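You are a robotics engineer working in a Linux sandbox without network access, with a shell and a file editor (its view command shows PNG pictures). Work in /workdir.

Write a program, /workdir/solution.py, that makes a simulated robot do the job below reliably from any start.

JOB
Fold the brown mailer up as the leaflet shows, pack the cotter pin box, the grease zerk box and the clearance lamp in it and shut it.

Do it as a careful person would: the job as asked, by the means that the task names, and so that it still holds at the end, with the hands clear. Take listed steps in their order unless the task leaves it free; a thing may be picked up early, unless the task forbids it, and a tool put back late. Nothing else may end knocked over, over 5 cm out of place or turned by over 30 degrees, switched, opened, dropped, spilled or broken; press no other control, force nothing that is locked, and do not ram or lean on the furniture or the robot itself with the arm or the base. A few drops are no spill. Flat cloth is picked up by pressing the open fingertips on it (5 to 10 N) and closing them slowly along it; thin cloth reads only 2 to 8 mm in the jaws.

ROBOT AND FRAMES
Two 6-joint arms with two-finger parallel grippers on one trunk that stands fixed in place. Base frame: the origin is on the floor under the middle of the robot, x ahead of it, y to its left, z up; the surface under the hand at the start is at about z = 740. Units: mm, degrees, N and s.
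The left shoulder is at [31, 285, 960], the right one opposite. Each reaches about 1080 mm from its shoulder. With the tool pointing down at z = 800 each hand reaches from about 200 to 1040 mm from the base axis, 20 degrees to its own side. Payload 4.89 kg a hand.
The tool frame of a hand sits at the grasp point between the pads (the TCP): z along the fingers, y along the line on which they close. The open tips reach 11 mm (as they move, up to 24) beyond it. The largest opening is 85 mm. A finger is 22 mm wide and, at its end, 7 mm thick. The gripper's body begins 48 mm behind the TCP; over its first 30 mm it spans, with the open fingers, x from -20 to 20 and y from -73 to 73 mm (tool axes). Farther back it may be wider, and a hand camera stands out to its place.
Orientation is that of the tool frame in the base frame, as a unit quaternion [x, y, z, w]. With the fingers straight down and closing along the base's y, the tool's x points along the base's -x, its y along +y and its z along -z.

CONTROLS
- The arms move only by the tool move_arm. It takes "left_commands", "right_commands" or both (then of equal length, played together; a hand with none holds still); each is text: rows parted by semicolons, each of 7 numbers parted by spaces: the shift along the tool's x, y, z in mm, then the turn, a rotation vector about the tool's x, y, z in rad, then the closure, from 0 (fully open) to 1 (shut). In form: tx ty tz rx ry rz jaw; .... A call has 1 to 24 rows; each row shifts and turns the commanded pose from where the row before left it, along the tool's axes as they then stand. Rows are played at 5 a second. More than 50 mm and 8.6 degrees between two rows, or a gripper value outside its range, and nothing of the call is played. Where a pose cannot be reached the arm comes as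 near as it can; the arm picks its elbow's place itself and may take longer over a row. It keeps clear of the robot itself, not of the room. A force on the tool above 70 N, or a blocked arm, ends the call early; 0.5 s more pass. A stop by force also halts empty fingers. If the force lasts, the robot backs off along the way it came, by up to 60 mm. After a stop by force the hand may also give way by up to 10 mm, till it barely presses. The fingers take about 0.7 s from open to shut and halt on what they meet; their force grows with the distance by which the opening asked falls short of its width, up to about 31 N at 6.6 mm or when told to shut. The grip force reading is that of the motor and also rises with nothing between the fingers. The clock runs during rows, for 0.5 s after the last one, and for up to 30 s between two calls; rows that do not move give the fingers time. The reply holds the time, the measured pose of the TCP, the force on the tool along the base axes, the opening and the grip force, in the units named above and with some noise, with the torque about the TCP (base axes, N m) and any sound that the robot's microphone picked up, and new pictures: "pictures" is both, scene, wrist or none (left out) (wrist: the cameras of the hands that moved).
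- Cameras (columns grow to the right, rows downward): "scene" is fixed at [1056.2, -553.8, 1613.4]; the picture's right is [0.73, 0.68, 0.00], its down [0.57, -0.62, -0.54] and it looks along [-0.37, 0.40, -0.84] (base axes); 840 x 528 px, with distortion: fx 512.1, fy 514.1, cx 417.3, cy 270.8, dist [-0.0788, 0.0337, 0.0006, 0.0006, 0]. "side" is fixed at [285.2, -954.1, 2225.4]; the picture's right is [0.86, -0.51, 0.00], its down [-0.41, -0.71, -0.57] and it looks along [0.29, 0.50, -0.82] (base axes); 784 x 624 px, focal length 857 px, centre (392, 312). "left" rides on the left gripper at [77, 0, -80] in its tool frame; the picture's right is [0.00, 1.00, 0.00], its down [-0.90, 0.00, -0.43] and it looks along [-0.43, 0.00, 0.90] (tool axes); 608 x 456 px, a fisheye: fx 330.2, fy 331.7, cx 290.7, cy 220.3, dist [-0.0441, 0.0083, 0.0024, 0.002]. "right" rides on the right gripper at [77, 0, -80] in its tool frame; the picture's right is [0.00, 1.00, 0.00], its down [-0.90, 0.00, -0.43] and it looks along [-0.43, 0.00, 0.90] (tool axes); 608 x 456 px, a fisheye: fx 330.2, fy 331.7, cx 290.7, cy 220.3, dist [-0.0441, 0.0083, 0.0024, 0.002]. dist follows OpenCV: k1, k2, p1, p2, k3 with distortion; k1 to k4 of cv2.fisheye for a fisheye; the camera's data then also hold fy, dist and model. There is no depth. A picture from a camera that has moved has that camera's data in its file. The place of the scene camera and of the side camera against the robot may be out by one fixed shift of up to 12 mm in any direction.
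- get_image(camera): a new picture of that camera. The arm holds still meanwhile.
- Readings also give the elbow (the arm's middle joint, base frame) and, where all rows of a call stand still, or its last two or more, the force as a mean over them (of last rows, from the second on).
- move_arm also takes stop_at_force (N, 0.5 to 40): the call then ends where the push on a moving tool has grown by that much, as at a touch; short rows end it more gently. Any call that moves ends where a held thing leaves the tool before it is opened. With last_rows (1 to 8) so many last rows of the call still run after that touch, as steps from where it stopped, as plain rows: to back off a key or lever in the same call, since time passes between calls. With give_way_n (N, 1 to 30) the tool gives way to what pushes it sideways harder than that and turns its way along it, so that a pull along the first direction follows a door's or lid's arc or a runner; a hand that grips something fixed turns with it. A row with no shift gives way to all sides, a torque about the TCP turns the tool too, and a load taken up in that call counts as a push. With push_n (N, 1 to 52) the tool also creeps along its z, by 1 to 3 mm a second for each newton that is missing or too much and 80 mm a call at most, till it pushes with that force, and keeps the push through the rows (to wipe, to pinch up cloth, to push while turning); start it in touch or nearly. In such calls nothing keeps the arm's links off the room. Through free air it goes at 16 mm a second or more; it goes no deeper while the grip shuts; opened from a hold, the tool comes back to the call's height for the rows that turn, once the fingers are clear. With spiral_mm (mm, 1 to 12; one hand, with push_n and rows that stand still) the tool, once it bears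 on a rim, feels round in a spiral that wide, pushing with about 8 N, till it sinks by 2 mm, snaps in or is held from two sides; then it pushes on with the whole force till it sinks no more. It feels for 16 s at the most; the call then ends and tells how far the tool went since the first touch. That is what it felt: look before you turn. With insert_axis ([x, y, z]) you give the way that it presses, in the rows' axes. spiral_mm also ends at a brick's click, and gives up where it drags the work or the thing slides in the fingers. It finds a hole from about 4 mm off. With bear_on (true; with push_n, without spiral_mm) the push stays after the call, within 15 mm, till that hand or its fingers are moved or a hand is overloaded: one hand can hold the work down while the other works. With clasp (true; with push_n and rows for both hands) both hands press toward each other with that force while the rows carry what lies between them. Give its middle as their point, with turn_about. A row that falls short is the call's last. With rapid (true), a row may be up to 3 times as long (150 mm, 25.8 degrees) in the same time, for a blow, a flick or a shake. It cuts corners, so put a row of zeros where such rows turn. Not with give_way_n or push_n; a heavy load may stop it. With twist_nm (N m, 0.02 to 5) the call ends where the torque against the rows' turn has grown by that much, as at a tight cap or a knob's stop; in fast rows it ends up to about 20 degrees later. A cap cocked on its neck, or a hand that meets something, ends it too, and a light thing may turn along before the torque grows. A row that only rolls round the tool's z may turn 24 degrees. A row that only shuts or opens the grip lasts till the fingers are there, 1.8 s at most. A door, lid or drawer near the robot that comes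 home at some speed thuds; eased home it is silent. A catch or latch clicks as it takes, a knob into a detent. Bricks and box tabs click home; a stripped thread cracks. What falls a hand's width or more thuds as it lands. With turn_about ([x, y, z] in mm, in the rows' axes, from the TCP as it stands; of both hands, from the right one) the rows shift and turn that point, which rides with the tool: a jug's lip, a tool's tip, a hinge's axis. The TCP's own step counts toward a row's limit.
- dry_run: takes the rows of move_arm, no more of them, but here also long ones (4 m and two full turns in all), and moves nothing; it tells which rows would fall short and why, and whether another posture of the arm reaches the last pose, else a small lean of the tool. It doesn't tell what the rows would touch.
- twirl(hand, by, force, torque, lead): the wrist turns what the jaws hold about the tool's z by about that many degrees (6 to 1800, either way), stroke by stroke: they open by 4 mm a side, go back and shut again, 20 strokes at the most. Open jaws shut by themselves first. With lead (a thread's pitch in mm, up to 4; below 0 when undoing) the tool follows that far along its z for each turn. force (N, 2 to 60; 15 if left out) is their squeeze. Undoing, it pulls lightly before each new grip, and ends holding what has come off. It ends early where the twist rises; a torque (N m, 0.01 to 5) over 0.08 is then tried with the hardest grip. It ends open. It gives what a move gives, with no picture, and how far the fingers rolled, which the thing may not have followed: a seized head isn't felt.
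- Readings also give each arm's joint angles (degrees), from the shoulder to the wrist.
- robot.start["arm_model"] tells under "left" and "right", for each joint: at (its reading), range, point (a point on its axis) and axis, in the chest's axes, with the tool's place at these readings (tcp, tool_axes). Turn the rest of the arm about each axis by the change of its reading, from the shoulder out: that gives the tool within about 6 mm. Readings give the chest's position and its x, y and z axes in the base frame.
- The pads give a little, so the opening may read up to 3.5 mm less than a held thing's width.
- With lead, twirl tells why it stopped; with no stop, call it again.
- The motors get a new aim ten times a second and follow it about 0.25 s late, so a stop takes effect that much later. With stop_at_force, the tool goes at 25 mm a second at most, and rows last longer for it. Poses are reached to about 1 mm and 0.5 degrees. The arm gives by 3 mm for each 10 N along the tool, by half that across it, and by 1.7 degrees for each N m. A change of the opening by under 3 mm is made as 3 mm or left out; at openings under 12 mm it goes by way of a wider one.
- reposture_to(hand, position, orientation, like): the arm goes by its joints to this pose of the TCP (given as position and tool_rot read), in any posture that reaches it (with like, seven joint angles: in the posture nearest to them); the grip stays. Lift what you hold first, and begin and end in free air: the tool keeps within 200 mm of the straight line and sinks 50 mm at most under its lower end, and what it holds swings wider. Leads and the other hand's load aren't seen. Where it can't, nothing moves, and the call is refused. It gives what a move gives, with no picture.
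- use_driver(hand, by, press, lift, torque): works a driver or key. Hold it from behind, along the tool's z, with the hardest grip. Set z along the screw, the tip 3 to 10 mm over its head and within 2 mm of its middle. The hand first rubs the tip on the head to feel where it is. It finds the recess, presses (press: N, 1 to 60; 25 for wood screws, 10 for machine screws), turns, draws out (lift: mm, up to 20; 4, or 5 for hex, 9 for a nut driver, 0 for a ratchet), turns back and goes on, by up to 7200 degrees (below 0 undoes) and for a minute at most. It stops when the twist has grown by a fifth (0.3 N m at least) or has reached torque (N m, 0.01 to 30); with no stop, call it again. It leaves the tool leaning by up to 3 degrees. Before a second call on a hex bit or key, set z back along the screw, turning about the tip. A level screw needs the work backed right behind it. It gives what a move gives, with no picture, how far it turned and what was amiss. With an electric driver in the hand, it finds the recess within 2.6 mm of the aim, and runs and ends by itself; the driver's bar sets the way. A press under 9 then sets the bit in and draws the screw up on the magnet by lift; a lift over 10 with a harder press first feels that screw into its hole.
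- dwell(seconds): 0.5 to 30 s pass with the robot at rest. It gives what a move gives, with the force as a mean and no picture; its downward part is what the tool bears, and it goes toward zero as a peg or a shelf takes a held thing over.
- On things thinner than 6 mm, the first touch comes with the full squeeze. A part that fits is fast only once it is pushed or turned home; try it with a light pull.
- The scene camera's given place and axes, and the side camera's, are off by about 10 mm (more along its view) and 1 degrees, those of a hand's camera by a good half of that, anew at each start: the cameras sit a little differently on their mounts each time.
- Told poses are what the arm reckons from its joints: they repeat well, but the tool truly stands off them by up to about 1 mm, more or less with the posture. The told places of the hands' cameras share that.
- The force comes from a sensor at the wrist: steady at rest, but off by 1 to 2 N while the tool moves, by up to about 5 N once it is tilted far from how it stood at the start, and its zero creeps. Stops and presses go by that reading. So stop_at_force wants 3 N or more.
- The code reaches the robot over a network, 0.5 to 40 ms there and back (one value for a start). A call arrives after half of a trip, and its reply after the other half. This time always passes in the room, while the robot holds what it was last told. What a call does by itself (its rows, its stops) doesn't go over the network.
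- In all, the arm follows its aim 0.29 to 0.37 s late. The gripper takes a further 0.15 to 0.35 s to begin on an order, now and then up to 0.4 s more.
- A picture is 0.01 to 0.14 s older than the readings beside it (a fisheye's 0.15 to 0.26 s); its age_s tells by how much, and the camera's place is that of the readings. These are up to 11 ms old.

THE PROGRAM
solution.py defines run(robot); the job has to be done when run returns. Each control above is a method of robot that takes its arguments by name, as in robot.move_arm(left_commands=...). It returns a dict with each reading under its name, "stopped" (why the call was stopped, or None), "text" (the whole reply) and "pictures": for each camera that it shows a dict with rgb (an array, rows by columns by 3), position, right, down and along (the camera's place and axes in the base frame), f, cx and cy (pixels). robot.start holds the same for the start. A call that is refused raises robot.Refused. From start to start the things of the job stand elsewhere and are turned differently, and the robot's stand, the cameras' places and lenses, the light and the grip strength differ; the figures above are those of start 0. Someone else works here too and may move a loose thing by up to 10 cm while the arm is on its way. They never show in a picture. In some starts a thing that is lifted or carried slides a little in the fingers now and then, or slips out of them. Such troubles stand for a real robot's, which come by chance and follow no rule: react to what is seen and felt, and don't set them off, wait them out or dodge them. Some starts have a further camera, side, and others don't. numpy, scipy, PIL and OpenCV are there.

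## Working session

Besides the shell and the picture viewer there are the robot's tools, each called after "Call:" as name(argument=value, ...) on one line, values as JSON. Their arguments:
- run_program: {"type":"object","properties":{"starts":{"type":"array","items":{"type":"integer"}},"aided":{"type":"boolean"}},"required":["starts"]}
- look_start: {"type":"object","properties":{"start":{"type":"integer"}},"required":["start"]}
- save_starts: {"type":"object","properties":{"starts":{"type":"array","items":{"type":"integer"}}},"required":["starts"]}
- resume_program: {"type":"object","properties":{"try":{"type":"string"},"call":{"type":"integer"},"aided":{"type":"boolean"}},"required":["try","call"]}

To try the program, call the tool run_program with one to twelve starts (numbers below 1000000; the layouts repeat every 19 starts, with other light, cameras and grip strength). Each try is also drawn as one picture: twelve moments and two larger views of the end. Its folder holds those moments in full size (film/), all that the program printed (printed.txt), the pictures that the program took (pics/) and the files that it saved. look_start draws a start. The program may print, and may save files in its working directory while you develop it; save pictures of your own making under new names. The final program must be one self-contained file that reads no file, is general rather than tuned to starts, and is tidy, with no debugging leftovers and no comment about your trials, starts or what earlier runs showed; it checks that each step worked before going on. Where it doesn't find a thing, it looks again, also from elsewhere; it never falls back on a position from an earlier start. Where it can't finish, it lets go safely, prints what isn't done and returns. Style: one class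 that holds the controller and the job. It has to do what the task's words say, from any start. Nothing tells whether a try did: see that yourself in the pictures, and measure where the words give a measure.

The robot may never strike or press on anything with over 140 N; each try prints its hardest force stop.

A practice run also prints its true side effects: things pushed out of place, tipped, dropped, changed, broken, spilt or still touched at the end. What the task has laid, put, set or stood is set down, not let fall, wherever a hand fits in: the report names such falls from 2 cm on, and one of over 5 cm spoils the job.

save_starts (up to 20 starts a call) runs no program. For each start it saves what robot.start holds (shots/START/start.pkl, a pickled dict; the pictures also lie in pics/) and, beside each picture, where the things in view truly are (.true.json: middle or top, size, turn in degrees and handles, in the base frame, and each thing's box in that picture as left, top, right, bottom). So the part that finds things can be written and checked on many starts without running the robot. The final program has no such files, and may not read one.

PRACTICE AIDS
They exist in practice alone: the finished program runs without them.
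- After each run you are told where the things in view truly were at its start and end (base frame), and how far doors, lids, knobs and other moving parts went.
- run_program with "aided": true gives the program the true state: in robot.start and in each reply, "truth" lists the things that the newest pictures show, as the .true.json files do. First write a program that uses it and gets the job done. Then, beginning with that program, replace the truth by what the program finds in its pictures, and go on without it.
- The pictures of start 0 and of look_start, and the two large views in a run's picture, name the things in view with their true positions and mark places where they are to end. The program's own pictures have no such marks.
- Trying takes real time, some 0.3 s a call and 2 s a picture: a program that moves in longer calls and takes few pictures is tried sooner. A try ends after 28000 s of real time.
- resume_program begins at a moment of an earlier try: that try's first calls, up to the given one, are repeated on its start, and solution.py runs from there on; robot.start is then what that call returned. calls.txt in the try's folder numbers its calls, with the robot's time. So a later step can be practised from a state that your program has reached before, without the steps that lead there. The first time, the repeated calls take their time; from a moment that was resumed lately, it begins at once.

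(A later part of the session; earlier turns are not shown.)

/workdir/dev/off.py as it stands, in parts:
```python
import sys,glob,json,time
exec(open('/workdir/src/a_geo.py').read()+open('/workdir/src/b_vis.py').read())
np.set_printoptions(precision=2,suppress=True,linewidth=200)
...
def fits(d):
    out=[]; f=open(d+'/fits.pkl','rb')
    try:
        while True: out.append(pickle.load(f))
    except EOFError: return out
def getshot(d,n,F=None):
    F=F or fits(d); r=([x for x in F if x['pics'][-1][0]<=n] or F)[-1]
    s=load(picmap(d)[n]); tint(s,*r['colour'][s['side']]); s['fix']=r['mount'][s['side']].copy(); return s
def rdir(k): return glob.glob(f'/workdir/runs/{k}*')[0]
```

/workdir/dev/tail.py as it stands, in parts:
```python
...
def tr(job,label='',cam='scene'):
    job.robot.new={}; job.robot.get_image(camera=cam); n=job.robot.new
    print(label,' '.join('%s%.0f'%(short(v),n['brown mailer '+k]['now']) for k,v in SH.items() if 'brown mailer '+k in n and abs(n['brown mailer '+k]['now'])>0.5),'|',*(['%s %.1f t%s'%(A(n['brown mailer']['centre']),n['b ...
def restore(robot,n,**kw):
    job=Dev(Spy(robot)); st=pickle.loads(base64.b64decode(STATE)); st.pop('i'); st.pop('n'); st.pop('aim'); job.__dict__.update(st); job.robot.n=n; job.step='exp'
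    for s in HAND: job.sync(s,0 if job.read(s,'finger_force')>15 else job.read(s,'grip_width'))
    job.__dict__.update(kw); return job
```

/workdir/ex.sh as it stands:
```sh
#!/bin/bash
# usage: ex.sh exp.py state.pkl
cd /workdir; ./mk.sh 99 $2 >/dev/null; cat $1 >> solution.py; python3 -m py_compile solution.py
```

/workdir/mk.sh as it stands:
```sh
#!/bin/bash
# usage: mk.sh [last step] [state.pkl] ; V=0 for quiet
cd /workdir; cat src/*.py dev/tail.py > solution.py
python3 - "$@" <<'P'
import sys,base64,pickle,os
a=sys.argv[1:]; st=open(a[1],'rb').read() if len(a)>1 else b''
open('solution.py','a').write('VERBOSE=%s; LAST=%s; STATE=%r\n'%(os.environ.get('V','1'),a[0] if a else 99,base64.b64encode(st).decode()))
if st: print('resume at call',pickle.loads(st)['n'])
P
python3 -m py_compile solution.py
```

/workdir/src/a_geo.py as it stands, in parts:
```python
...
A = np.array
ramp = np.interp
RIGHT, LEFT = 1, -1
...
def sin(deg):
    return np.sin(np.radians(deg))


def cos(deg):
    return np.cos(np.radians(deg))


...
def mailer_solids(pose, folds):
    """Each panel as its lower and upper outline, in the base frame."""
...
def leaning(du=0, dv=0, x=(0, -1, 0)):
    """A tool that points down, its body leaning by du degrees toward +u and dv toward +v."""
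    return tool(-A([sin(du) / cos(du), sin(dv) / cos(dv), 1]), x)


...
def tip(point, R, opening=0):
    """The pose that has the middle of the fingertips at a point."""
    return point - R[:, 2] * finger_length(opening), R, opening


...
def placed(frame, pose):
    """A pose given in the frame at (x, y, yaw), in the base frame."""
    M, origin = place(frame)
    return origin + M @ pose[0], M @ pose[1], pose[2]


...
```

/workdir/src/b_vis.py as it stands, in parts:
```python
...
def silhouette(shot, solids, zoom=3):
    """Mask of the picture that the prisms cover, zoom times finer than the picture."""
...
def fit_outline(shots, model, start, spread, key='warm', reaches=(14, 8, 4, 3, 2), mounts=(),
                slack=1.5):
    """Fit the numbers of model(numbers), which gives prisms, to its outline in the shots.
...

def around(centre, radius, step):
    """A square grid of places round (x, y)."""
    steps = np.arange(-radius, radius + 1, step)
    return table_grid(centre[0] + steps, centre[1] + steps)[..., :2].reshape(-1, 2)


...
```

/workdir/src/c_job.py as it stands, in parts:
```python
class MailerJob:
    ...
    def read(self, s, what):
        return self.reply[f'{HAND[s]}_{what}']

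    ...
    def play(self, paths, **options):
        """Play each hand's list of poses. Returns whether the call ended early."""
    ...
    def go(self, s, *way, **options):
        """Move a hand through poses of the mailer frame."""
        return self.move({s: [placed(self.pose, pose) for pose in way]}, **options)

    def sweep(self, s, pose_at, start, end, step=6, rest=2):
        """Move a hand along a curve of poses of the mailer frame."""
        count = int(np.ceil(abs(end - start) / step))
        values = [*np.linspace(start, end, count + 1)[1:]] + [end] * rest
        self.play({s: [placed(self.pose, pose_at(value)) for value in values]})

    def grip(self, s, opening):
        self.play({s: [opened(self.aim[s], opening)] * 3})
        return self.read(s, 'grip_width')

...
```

Call:
resume_program(try="036_start3", call=179, aided=true)

```text
start 3: the program ran to its end; ended at 357 s after 16 calls; force stops 0; side effects: order box front is still touched; order box right roll is still touched; order box right inner is still touched; picture: runs/040_start3/film.png
truly, at the start (base frame, mm): brown mailer middle [793.0, -116.0, 741.0], turned 158.0 degrees; cotter pin box middle [625.0, 197.0, 748.0], turned 165.0 degrees; brown mailer inside top [792.0, -120.0, 743.0], turned 158.0 degrees; grease zerk box middle [852.0, 198.0, 748.0], turned -45.0 degrees; clearance lamp middle [655.0, -458.0, 748.0], turned -112.0 degrees; brown mailer right lid wing middle [619.0, -245.0, 741.0], turned to 0.0 degrees (shut 90.0, open 0.0); brown mailer right back ear middle [648.0, -157.0, 741.0], turned to 0.0 degrees (shut 90.0, open 0.0); brown mailer right inner wall middle [594.0, -37.0, 741.0], turned to 0.0 degrees (shut 90.0, open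 0.0); brown mailer right front ear middle [715.0, 13.0, 741.0], turned to -0.0 degrees (shut 90.0, open 0.0); brown mailer right wall top middle [631.0, -52.0, 741.0], turned to 0.0 degrees (shut 90.0, open 0.0); brown mailer lid middle [725.0, -288.0, 741.0], turned to -0.0 degrees (shut 90.0, open 0.0); brown mailer tuck flap middle [693.0, -369.0, 741.0], turned to -0.0 degrees (shut 90.0, open 0.0); brown mailer right outer wall middle [668.0, -66.0, 741.0], turned to -0.0 degrees (shut 90.0, open 0.0); brown mailer back wall middle [759.0, -203.0, 741.0], turned to -0.0 degrees (shut 90.0, open 0.0)
truly, at the end (base frame, mm): brown mailer middle [624.0, -61.0, 742.0], turned -89.0 degrees; cotter pin box middle [675.0, 276.0, 748.0], turned -179.0 degrees; brown mailer inside top [628.0, -61.0, 743.0], turned -89.0 degrees; grease zerk box middle [852.0, 198.0, 748.0], turned -45.0 degrees; clearance lamp middle [655.0, -458.0, 748.0], turned -112.0 degrees; brown mailer right wall top middle [627.0, -157.0, 814.0], turned to 90.9 degrees (shut 90.0, open 0.0); brown mailer front wall middle [568.0, -62.0, 778.0], turned to 89.8 degrees (shut 90.0, open 0.0); brown mailer right inner wall middle [626.0, -138.0, 782.0], turned to 64.6 degrees (shut 90.0, open 0.0); brown mailer right outer wall middle [627.0, -160.0, 778.0], turned to 89.0 degrees (shut 90.0, open 0.0); brown mailer right front ear middle [595.0, -156.0, 777.0], turned to 89.6 degrees (shut 90.0, open 0.0); brown mailer right back ear middle [662.0, -155.0, 779.0], turned to 89.5 degrees (shut 90.0, open 0.0); brown mailer left front ear middle [562.0, 58.0, 777.0], turned to -7.5 degrees (shut 90.0, open 0.0); brown mailer right lid wing middle [696.0, -173.0, 868.0], turned to 1.4 degrees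 (shut 90.0, open 0.0); brown mailer left outer wall middle [621.0, 74.0, 742.0], turned to 0.4 degrees (shut 90.0, open 0.0); brown mailer lid middle [694.0, -59.0, 869.0], turned to 0.8 degrees (shut 90.0, open 0.0); brown mailer back wall middle [685.0, -59.0, 778.0], turned to 83.9 degrees (shut 90.0, open 0.0)
truly, parts that move: brown mailer right lid wing turns from 90 (shut) to 0 (open) degrees: 0 at the start, 0 to 1.4 on the way, 1.4 at the end; brown mailer right back ear turns from 90 (shut) to 0 (open) degrees: 0 at the start, 0 to 89.8 on the way, 89.5 at the end; brown mailer right inner wall turns from 90 (shut) to 0 (open) degrees: 0 at the start, 0 to 110.1 on the way, 64.6 at the end; brown mailer right front ear turns from 90 (shut) to 0 (open) degrees: -0 at the start, -0 to 89.6 on the way, 89.6 at the end; brown mailer right wall top turns from 90 (shut) to 0 (open) degrees: 0 at the start, 0 to 90.9 on the way, 90.9 at the end; brown mailer lid turns from 90 (shut) to 0 (open) degrees: -0 at the start, -0 to 0.8 on the way, 0.8 at the end; brown mailer tuck flap turns from 90 (shut) to 0 (open) degrees: -0 at the start, -0 to -0 on the way, -0 at the end; brown mailer right outer wall turns from 90 (shut) to 0 (open) degrees: -0 at the start, -0 to 90 on the way, 89 at the end
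pressed z[619.4, -150.1, 841.5] w0.0 f33.8 F[-2.1, -1.1, 5.8] ["stopped in row 13 (right hand): the force on the tool changed by as much as was asked; the commanded pose now lies on the row's line, as far along as the tool got"] Fr90 Ba83 Li1 rfe90 rbe90 ro90 rr75 ri65 rw1 lfe-8 | [624. -61. 742.] -89.0 t0 180
 Fr90 Ba83 Li1 rfe90 rbe90 ro90 rr75 ri65 rw1 lfe-8 | [624. -61. 742.] -89.0 t0 181
 Fr90 Ba83 Li1 rfe90 rbe90 ro90 rr74 ri65 rw1 lfe-8 | [624. -61. 742.] -89.0 t0 182
75 z[619.3, -151.0, 840.7] w0.0 f34.0 F[-2.8, -0.6, 8.8] [] Fr90 Ba83 Li1 rfe90 rbe90 ro89 rr80 ri65 rw1 lfe-8 | [624. -61. 742.] -89.0 t0 184
72 z[619.5, -151.0, 839.7] w0.0 f34.0 F[-3.0, -1.2, 12.2] [] Fr90 Ba83 Li1 rfe90 rbe90 ro89 rr87 ri65 rw1 lfe-8 | [624. -61. 742.] -89.0 t0 186
70 z[619.5, -151.2, 839.3] w0.0 f33.9 F[-3.7, 0.1, 16.3] [] Fr90 Ba84 Li1 rfe90 rbe89 ro89 rr88 ri65 rw1 lfe-8 | [624. -61. 742.] -89.0 t0 188
68 z[619.7, -150.8, 839.1] w0.0 f33.9 F[-4.4, -1.4, 18.8] [] Fr90 Ba84 Li1 rfe90 rbe90 ro89 rr89 ri65 rw1 lfe-8 | [624. -61. 742.] -89.0 t0 190
66 z[619.7, -151.0, 838.9] w0.0 f34.3 F[-5.3, 0.2, 23.3] [] Fr90 Ba84 Li1 rfe90 rbe90 ro89 rr90 ri65 rw1 lfe-8 | [624. -61. 742.] -89.0 t0 192
64 z[619.7, -151.0, 838.8] w0.0 f34.3 F[-3.7, -0.4, 27.0] [] Fr90 Ba84 Li1 rfe90 rbe90 ro89 rr91 ri65 rw1 lfe-8 | [624. -61. 742.] -89.0 t0 194
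 Fr90 Ba84 Li1 rfe90 rbe90 ro89 rr91 ri65 rw1 lfe-8 | [624. -61. 742.] -89.0 t0 195
```

```bash
cd /workdir; cat > dev/e1.py <<'E'
def run(robot):
    j=restore(robot,165,pose=A([624.7,-59.9,-89.])); s=RIGHT
    def st(l): tr(j,'%s w%s f%s F%s %s'%(l,j.read(s,'grip_width'),j.read(s,'finger_force'),j.read(s,'ft_force'),re.findall('heard.*|stopped.*',j.reply['text'])))
    def over(angle, opening=58):
        R = leaning(s * ramp(angle, (100, 150), (15, 0)), -5)
        rim = min(0.75 * angle, 90)
        normal = A([s * cos(angle), 0, sin(angle)])
        point = (A([s * (98.2 - 6.8 * sin(rim)), -5, 74.6 + 6.8 * cos(rim)]) + 1.5 * normal
                 + ramp(angle, (15, 35, 125), (49, 42, 52)) * A([-s * sin(angle), 0, cos(angle)]))
        outline = A([(x, s * y, z) for x in (-10, 10) for y, z in ((-3.5, 0), (3.5, 0), (8.5, -6))])
        point = point - normal * (outline @ R.T @ normal).min()
        return tip(point - R[:, 1] * s * (opening / 2 + 3.5), R, opening)
    j.go(s, over(15, 0))
    j.play({s: [placed(j.pose, over(35))] * 6}); st(35)
    for a in (35,65,95):
        j.sweep(s, over, a, a+30); st(a+30)
    R = leaning(0, -5)
    for opening, w in ((46, 32), (37, 24), (29, 17), (20, 13), (10, 13)):
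        j.play({s: [placed(j.pose, tip((s * (100 - opening / 2), -5, w), R, opening))] * 4}); st(opening)
    j.grip(s, 0); st('shut')
    j.grip(s, 26); st('open')
E
./ex.sh dev/e1.py runs/036_start3/state2.pkl
```

```text
(no output)
```

Call:
resume_program(try="036_start3", call=165, aided=true)

```text
start 3: the program ran to its end; ended at 348 s after 23 calls; force stops 0; side effects: order box front is still touched; picture: runs/041_start3/film.png
truly, at the start (base frame, mm): brown mailer middle [793.0, -116.0, 741.0], turned 158.0 degrees; cotter pin box middle [625.0, 197.0, 748.0], turned 165.0 degrees; brown mailer inside top [792.0, -120.0, 743.0], turned 158.0 degrees; grease zerk box middle [852.0, 198.0, 748.0], turned -45.0 degrees; clearance lamp middle [655.0, -458.0, 748.0], turned -112.0 degrees; brown mailer right lid wing middle [619.0, -245.0, 741.0], turned to 0.0 degrees (shut 90.0, open 0.0); brown mailer right back ear middle [648.0, -157.0, 741.0], turned to 0.0 degrees (shut 90.0, open 0.0); brown mailer right inner wall middle [594.0, -37.0, 741.0], turned to 0.0 degrees (shut 90.0, open 0.0); brown mailer right front ear middle [715.0, 13.0, 741.0], turned to -0.0 degrees (shut 90.0, open 0.0); brown mailer right wall top middle [631.0, -52.0, 741.0], turned to 0.0 degrees (shut 90.0, open 0.0); brown mailer lid middle [725.0, -288.0, 741.0], turned to -0.0 degrees (shut 90.0, open 0.0); brown mailer tuck flap middle [693.0, -369.0, 741.0], turned to -0.0 degrees (shut 90.0, open 0.0); brown mailer right outer wall middle [668.0, -66.0, 741.0], turned to -0.0 degrees (shut 90.0, open 0.0); brown mailer back wall middle [759.0, -203.0, 741.0], turned to -0.0 degrees (shut 90.0, open 0.0)
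truly, at the end (base frame, mm): brown mailer middle [624.0, -61.0, 742.0], turned -89.0 degrees; cotter pin box middle [675.0, 276.0, 748.0], turned -179.0 degrees; brown mailer inside top [628.0, -61.0, 743.0], turned -89.0 degrees; grease zerk box middle [852.0, 198.0, 748.0], turned -45.0 degrees; clearance lamp middle [655.0, -458.0, 748.0], turned -112.0 degrees; brown mailer right inner wall middle [626.0, -152.0, 781.0], turned to 107.5 degrees (shut 90.0, open 0.0); brown mailer right outer wall middle [626.0, -159.0, 778.0], turned to 89.9 degrees (shut 90.0, open 0.0); brown mailer right front ear middle [595.0, -157.0, 777.0], turned to 89.5 degrees (shut 90.0, open 0.0); brown mailer right wall top middle [626.0, -156.0, 816.0], turned to 71.7 degrees (shut 90.0, open 0.0); brown mailer right back ear middle [662.0, -155.0, 779.0], turned to 89.6 degrees (shut 90.0, open 0.0); brown mailer front wall middle [568.0, -62.0, 778.0], turned to 90.0 degrees (shut 90.0, open 0.0); brown mailer left front ear middle [562.0, 58.0, 777.0], turned to -7.5 degrees (shut 90.0, open 0.0); brown mailer back wall middle [685.0, -60.0, 778.0], turned to 83.7 degrees (shut 90.0, open 0.0); brown mailer left outer wall middle [621.0, 74.0, 742.0], turned to 0.4 degrees (shut 90.0, open 0.0); brown mailer right lid wing middle [696.0, -174.0, 868.0], turned to 1.4 degrees (shut 90.0, open 0.0); brown mailer left back ear middle [686.0, 60.0, 776.0], turned to -8.6 degrees (shut 90.0, open 0.0)
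truly, parts that move: brown mailer right lid wing turns from 90 (shut) to 0 (open) degrees: 0 at the start, -0.5 to 1.5 on the way, 1.4 at the end; brown mailer right back ear turns from 90 (shut) to 0 (open) degrees: 0 at the start, -21.5 to 156.1 on the way, 89.6 at the end; brown mailer right inner wall turns from 90 (shut) to 0 (open) degrees: 0 at the start, 0 to 109.8 on the way, 107.5 at the end; brown mailer right front ear turns from 90 (shut) to 0 (open) degrees: -0 at the start, -18.6 to 154.4 on the way, 89.5 at the end; brown mailer right wall top turns from 90 (shut) to 0 (open) degrees: 0 at the start, 0 to 87.8 on the way, 71.7 at the end; brown mailer lid turns from 90 (shut) to 0 (open) degrees: -0 at the start, -1 to 8.9 on the way, 0.9 at the end; brown mailer tuck flap turns from 90 (shut) to 0 (open) degrees: -0 at the start, -0 to 0.6 on the way, 0.6 at the end; brown mailer right outer wall turns from 90 (shut) to 0 (open) degrees: -0 at the start, -0.1 to 90.4 on the way, 89.9 at the end
35 w57.7 f0.1 F[1.2, -1.5, 1.6] [] Fr90 Ba82 Li1 rfe90 rbe90 ro90 rr20 ri13 rw2 lfe-8 | [624. -61. 742.] -89.0 t0 168
65 w58.1 f0.0 F[0.4, -1.7, 1.8] [] Fr90 Ba82 Li1 rfe90 rbe90 ro90 rr49 ri13 rw2 lfe-8 | [624. -61. 742.] -89.0 t0 170
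95 w58.5 f0.6 F[0.5, -1.5, 2.9] [] Fr90 Ba82 Li1 rfe90 rbe90 ro90 rr72 ri21 rw2 lfe-8 | [624. -61. 742.] -89.0 t0 172
125 w58.1 f0.4 F[-0.2, -0.2, 2.6] [] Fr90 Ba83 Li1 rfe90 rbe90 ro90 rr77 ri46 rw2 lfe-8 | [624. -61. 742.] -89.0 t0 174
46 w46.6 f2.6 F[0.3, -2.3, 2.7] [] Fr90 Ba83 Li1 rfe90 rbe90 ro90 rr82 ri57 rw2 lfe-8 | [624. -60. 742.] -89.0 t0 176
37 w37.4 f2.5 F[0.3, -2.6, 3.6] [] Fr90 Ba83 Li1 rfe90 rbe90 ro90 rr85 ri66 rw2 lfe-8 | [624. -61. 742.] -89.0 t0 178
29 w27.8 f2.9 F[-0.2, -4.3, 4.4] [] Fr90 Ba84 rfe90 rbe90 ro90 rr88 ri74 rw1 lfe-8 lbe-9 | [624. -60. 742.] -89.0 t0 180
20 w22.6 f8.8 F[-2.6, -1.4, 10.1] [] Fr90 Ba84 rfe90 rbe90 ro90 rr82 ri85 rw1 lfe-8 lbe-9 | [624. -60. 742.] -89.0 t0 182
10 w12.9 f10.2 F[-1.7, -0.7, 9.5] [] Fr90 Ba84 rfe90 rbe90 ro90 rr70 ri107 rw1 lfe-8 lbe-9 | [624. -60. 742.] -89.0 t0 184
shut w9.2 f25.9 F[0.6, -4.2, 7.5] [] Fr90 Ba84 rfe90 rbe90 ro90 rr70 ri110 rw1 lfe-8 lbe-9 | [624. -60. 742.] -89.0 t0 186
open w26.3 f0.0 F[0.3, -0.6, -0.6] [] Fr90 Ba84 rfe90 rbe90 ro90 rr72 ri108 rw1 lfe-8 lbe-9 | [624. -61. 742.] -89.0 t0 188
```

```bash
cd /workdir; cat > dev/e1.py <<'E'
def run(robot):
    j=restore(robot,174,pose=A([624.7,-59.9,-89.])); s=RIGHT
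    def st(l): tr(j,'%s z%s w%s f%s F%s %s'%(l,j.read(s,'position')[2],j.read(s,'grip_width'),j.read(s,'finger_force'),j.read(s,'ft_force'),re.findall('heard.*|stopped.*',j.reply['text'])))
    R = leaning(0, -5)
    for w in (8,6,5,4,3,2,1):
        j.play({s: [placed(j.pose, tip((s * 95, -5, w), R, 10))] * 3}); st(w)
    tr(j,'','left')
    j.grip(s, 26); st('open')
E
./ex.sh dev/e1.py runs/036_start3/state2.pkl
```

```text
(no output)
```

Call:
resume_program(try="036_start3", call=174, aided=true)

```text
start 3: the program ran to its end; ended at 354 s after 18 calls; force stops 0; side effects: order box front is still touched; order box right roll is still touched; picture: runs/042_start3/film.png
truly, at the start (base frame, mm): brown mailer middle [793.0, -116.0, 741.0], turned 158.0 degrees; cotter pin box middle [625.0, 197.0, 748.0], turned 165.0 degrees; brown mailer inside top [792.0, -120.0, 743.0], turned 158.0 degrees; grease zerk box middle [852.0, 198.0, 748.0], turned -45.0 degrees; clearance lamp middle [655.0, -458.0, 748.0], turned -112.0 degrees; brown mailer right lid wing middle [619.0, -245.0, 741.0], turned to 0.0 degrees (shut 90.0, open 0.0); brown mailer right back ear middle [648.0, -157.0, 741.0], turned to 0.0 degrees (shut 90.0, open 0.0); brown mailer right inner wall middle [594.0, -37.0, 741.0], turned to 0.0 degrees (shut 90.0, open 0.0); brown mailer right front ear middle [715.0, 13.0, 741.0], turned to -0.0 degrees (shut 90.0, open 0.0); brown mailer right wall top middle [631.0, -52.0, 741.0], turned to 0.0 degrees (shut 90.0, open 0.0); brown mailer lid middle [725.0, -288.0, 741.0], turned to -0.0 degrees (shut 90.0, open 0.0); brown mailer tuck flap middle [693.0, -369.0, 741.0], turned to -0.0 degrees (shut 90.0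, open 0.0); brown mailer right outer wall middle [668.0, -66.0, 741.0], turned to -0.0 degrees (shut 90.0, open 0.0); brown mailer back wall middle [759.0, -203.0, 741.0], turned to -0.0 degrees (shut 90.0, open 0.0)
truly, at the end (base frame, mm): brown mailer middle [624.0, -60.0, 742.0], turned -89.0 degrees; cotter pin box middle [675.0, 276.0, 748.0], turned -179.0 degrees; brown mailer inside top [628.0, -60.0, 743.0], turned -89.0 degrees; grease zerk box middle [852.0, 198.0, 748.0], turned -45.0 degrees; clearance lamp middle [655.0, -458.0, 748.0], turned -112.0 degrees; brown mailer right outer wall middle [626.0, -159.0, 778.0], turned to 89.7 degrees (shut 90.0, open 0.0); brown mailer right inner wall middle [626.0, -152.0, 780.0], turned to 99.5 degrees (shut 90.0, open 0.0); brown mailer right front ear middle [595.0, -156.0, 777.0], turned to 89.5 degrees (shut 90.0, open 0.0); brown mailer right back ear middle [659.0, -155.0, 778.0], turned to 89.5 degrees (shut 90.0, open 0.0); brown mailer right wall top middle [626.0, -155.0, 815.0], turned to 79.9 degrees (shut 90.0, open 0.0); brown mailer front wall middle [568.0, -62.0, 778.0], turned to 90.0 degrees (shut 90.0, open 0.0); brown mailer left front ear middle [562.0, 58.0, 777.0], turned to -7.5 degrees (shut 90.0, open 0.0); brown mailer back wall middle [682.0, -59.0, 778.0], turned to 87.9 degrees (shut 90.0, open 0.0); brown mailer left outer wall middle [621.0, 75.0, 742.0], turned to 0.4 degrees (shut 90.0, open 0.0); brown mailer right lid wing middle [686.0, -173.0, 869.0], turned to 1.4 degrees (shut 90.0, open 0.0); brown mailer left back ear middle [683.0, 61.0, 777.0], turned to -8.6 degrees (shut 90.0, open 0.0)
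truly, parts that move: brown mailer right lid wing turns from 90 (shut) to 0 (open) degrees: 0 at the start, 0 to 1.5 on the way, 1.4 at the end; brown mailer right back ear turns from 90 (shut) to 0 (open) degrees: 0 at the start, 0 to 90.2 on the way, 89.5 at the end; brown mailer right inner wall turns from 90 (shut) to 0 (open) degrees: 0 at the start, 0 to 109.9 on the way, 99.5 at the end; brown mailer right front ear turns from 90 (shut) to 0 (open) degrees: -0 at the start, -0 to 90 on the way, 89.5 at the end; brown mailer right wall top turns from 90 (shut) to 0 (open) degrees: 0 at the start, 0 to 80.2 on the way, 79.9 at the end; brown mailer lid turns from 90 (shut) to 0 (open) degrees: -0 at the start, -0 to 1.1 on the way, 1 at the end; brown mailer tuck flap turns from 90 (shut) to 0 (open) degrees: -0 at the start, -0 to -0 on the way, -0 at the end; brown mailer right outer wall turns from 90 (shut) to 0 (open) degrees: -0 at the start, -0 to 90.3 on the way, 89.7 at the end
8 z775.1 w10.4 f6.8 F[-0.8, -2.0, 9.4] [] Fr90 Ba83 rfe90 rbe90 ro90 rr69 ri110 rw1 lfe-8 lbe-9 | [624. -60. 742.] -89.0 t0 176
6 z771.0 w9.6 f2.2 F[-1.0, -3.5, 2.4] [] Fr90 Ba83 rfe90 rbe90 ro90 rr72 ri108 rw1 lfe-8 lbe-9 | [624. -60. 742.] -89.0 t0 179
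5 z770.8 w9.2 f2.5 F[-1.8, -4.4, 4.3] [] Fr90 Ba83 rfe90 rbe90 ro90 rr74 ri106 rw1 lfe-8 lbe-9 | [624. -60. 742.] -89.0 t0 181
4 z770.6 w9.6 f1.9 F[-2.0, -2.0, 6.1] [] Fr90 Ba83 rfe90 rbe90 ro90 rr76 ri104 rw1 lfe-8 lbe-9 | [624. -60. 742.] -89.0 t0 183
3 z770.5 w9.6 f2.2 F[-2.3, -2.0, 6.5] [] Fr90 Ba83 rfe90 rbe90 ro90 rr77 ri103 rw1 lfe-8 lbe-9 | [624. -60. 742.] -89.0 t0 185
2 z770.0 w9.6 f2.5 F[-3.1, -2.3, 8.8] ['heard: click, click'] Fr90 Ba86 rfe90 rbe90 ro90 rr80 ri100 rw1 lfe-8 lbe-9 | [624. -60. 742.] -89.0 t0 187
1 z769.9 w9.6 f2.0 F[-3.4, -2.4, 11.2] [] Fr90 Ba88 rfe90 rbe90 ro90 rr80 ri100 rw1 lfe-8 lbe-9 | [624. -60. 742.] -89.0 t0 189
 Fr90 Ba88 rfe90 rbe90 ro90 rr80 ri100 rw1 lfe-8 lbe-9 | [624. -60. 742.] -89.0 t0 190
open z770.4 w26.3 f0.0 F[-1.0, -1.7, 0.7] [] Fr90 Ba88 rfe90 rbe90 ro90 rr80 ri100 rw1 lfe-8 lbe-9 | [624. -60. 742.] -89.0 t0 192
```

```bash
cd /workdir; cp -r src /tmp/src_036; python3 - <<'E'
import re
def sub(f,a,b):
    t=open(f).read(); assert t.count(a)==1,(f,a,t.count(a)); open(f,'w').write(t.replace(a,b))
sub('src/b_vis.py','''def around(centre''','''def scan_fold(shots, pose, folds, name):
    """The angle of one panel at which the mailer's shape best covers card."""
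    def agreement(angle):
        solids = mailer_solids(pose, {**folds, name: angle})
        return sum(np.sum(silhouette(shot, solids, 1) * (2 * shot['card'] - shot['seen']))
                   for shot in shots) - 6 * abs(angle - folds.get(name, 0))
    return max([folds.get(name, 0), *range(-10, 111, 10)], key=agreement)


def around(centre''')
E
cat > dev/t8.py <<'E'
from off import *
def short(k): return k[0].upper()+k[1] if isinstance(k,str) else 'lr'[k[1]>0]+''.join(w[0] for w in k[0].split())
for run in sys.argv[1:]:
    d=rdir(run); F=fits(d); prev=None
    for r in F:
        if not r['free']: continue
        shots=[getshot(d,n,F) for n,_ in r['pics']]; pose,folds=r['before']; tp,tf=r['true']
        pose=fit_outline(shots,lambda x:mailer_solids(x,folds),pose,[30,30,10])[0]
        free=list(r['free'])
        if len(shots)==2 and 'side' in r['step']: free.append(('outer',1 if 'right' in r['step'] else -1))
        t0=time.time()
        out=['%s %.0f>%.0f/%s'%(short(k),folds.get(k,0),scan_fold(shots,pose,folds,k),'%.0f'%tf[k] if k in tf else '?') for k in free]
        # undone test: previous picture with the present expectation
        und=[]
        if prev is not None:
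            for k in free:
                if abs(prev[2].get(k,0)-folds.get(k,0))>25:
                    sh=[s for s in prev[0] if s['side'] in [x['side'] for x in shots]]
                    if sh: und.append('%s %.0f>%.0f/%.0f'%(short(k),folds.get(k,0),scan_fold(sh,prev[1],{**prev[2],k:folds[k]},k),prev[2].get(k,0)))
        print(r['pics'][-1][0],r['step'][:8],len(shots),' '.join(out),'| undone:',' '.join(und),'%.1fs'%(time.time()-t0))
        prev=(shots,pose,dict(folds))
E
cd dev; python3 t8.py 036_start3 036_start14 035_start12
```

```text
115 front an 1 Fr 49>50/52 Ba 39>40/41 Li 0>0/1 | undone:  0.1s
138 front an 2 Fr 87>90/? Ba 85>85/? Li 0>0/? | undone: Fr 87>50/49 Ba 85>40/39 0.3s
144 right si 1 Ba 85>85/83 Li 1>0/1 | undone:  0.1s
160 right si 1 Ba 85>85/83 Li 0>0/1 rfe 90>90/90 rbe 90>90/90 | undone: rfe 90>90/-9 rbe 90>-10/-9 0.3s
186 right si 2 Ba 83>83/? Li 1>1/? ro 90>50/51 | undone: ro 90>0/0 0.3s
94 front an 1 Fr 49>50/51 Ba 39>40/40 Li 0>0/1 | undone:  0.1s
117 front an 2 Fr 87>90/? Ba 85>85/? Li 0>0/? | undone: Fr 87>50/49 Ba 85>40/39 0.3s
123 right si 1 Ba 85>85/82 Li 1>0/1 | undone:  0.1s
139 right si 1 Ba 85>85/83 Li 0>0/1 rfe 90>90/90 rbe 90>90/90 | undone: rfe 90>90/-9 rbe 90>-10/-9 0.3s
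164 right si 2 Ba 84>90/? Li 1>10/? ro 90>90/90 | undone: ro 90>0/0 0.3s
170 left sid 1 Ba 89>89/88 Li 0>0/1 | undone:  0.1s
182 left sid 1 Ba 90>90/89 Li -1>0/1 lfe 90>90/89 lbe 90>90/93 | undone: lfe 90>90/-9 lbe 90>-10/-9 0.3s
207 left sid 2 Ba 90>90/? Li 0>0/? lo 90>90/90 | undone: lo 90>0/0 0.3s
243 packing  2 Li 1>1/? | undone:  0.1s
275 packing  2 Li 1>1/? | undone:  0.1s
290 packing  2 Li 1>1/? | undone:  0.1s
305 packing  2 Li 1>1/? | undone:  0.1s
320 packing  2 Li 1>1/? | undone:  0.1s
347 packing  2 Li 1>1/? | undone:  0.1s
361 wings an 2 Li 1>0/? lw 95>95/93 | undone: lw 95>0/0 0.2s
383 wings an 2 Li -1>-1/? Fl 52>50/50 lw 93>93/93 rw 95>95/96 | undone: Fl 52>-10/0 rw 95>0/0 0.5s
394 shutting 2 Li 90>90/? | undone: Li 90>0/-1 0.2s
80 front an 1 Fr 49>50/51 Ba 39>40/40 Li 0>0/1 | undone:  0.1s
103 front an 2 Fr 87>87/? Ba 85>85/? Li 1>0/? | undone: Fr 87>50/49 Ba 85>40/39 0.3s
109 right si 1 Ba 85>85/82 Li 1>0/1 | undone:  0.1s
125 right si 1 Ba 85>85/83 Li -0>-0/1 rfe 90>90/89 rbe 90>90/90 | undone: rfe 90>90/-9 rbe 90>-10/-9 0.3s
150 right si 2 Ba 84>90/? Li 1>10/? ro 90>90/90 | undone: ro 90>0/0 0.3s
156 left sid 1 Ba 89>89/88 Li 1>1/1 | undone:  0.1s
168 left sid 1 Ba 90>90/89 Li -1>-1/1 lfe 90>90/90 lbe 90>90/92 | undone: lfe 90>90/-9 lbe 90>0/-9 0.3s
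194 left sid 2 Ba 90>90/? Li -0>-0/? lo 90>90/90 | undone: lo 90>0/0 0.3s
235 packing  2 Li 1>1/? | undone:  0.1s
265 packing  2 Li 1>1/? | undone:  0.1s
298 packing  2 Li 1>1/? | undone:  0.1s
312 wings an 2 Li 1>0/? lw 95>95/93 | undone: lw 95>0/0 0.3s
334 wings an 2 Li -1>-1/? Fl 52>50/50 lw 93>93/93 rw 95>95/95 | undone: Fl 52>-10/0 rw 95>0/0 0.5s
345 shutting 2 Li 90>90/? | undone: Li 90>0/-1 0.2s
```

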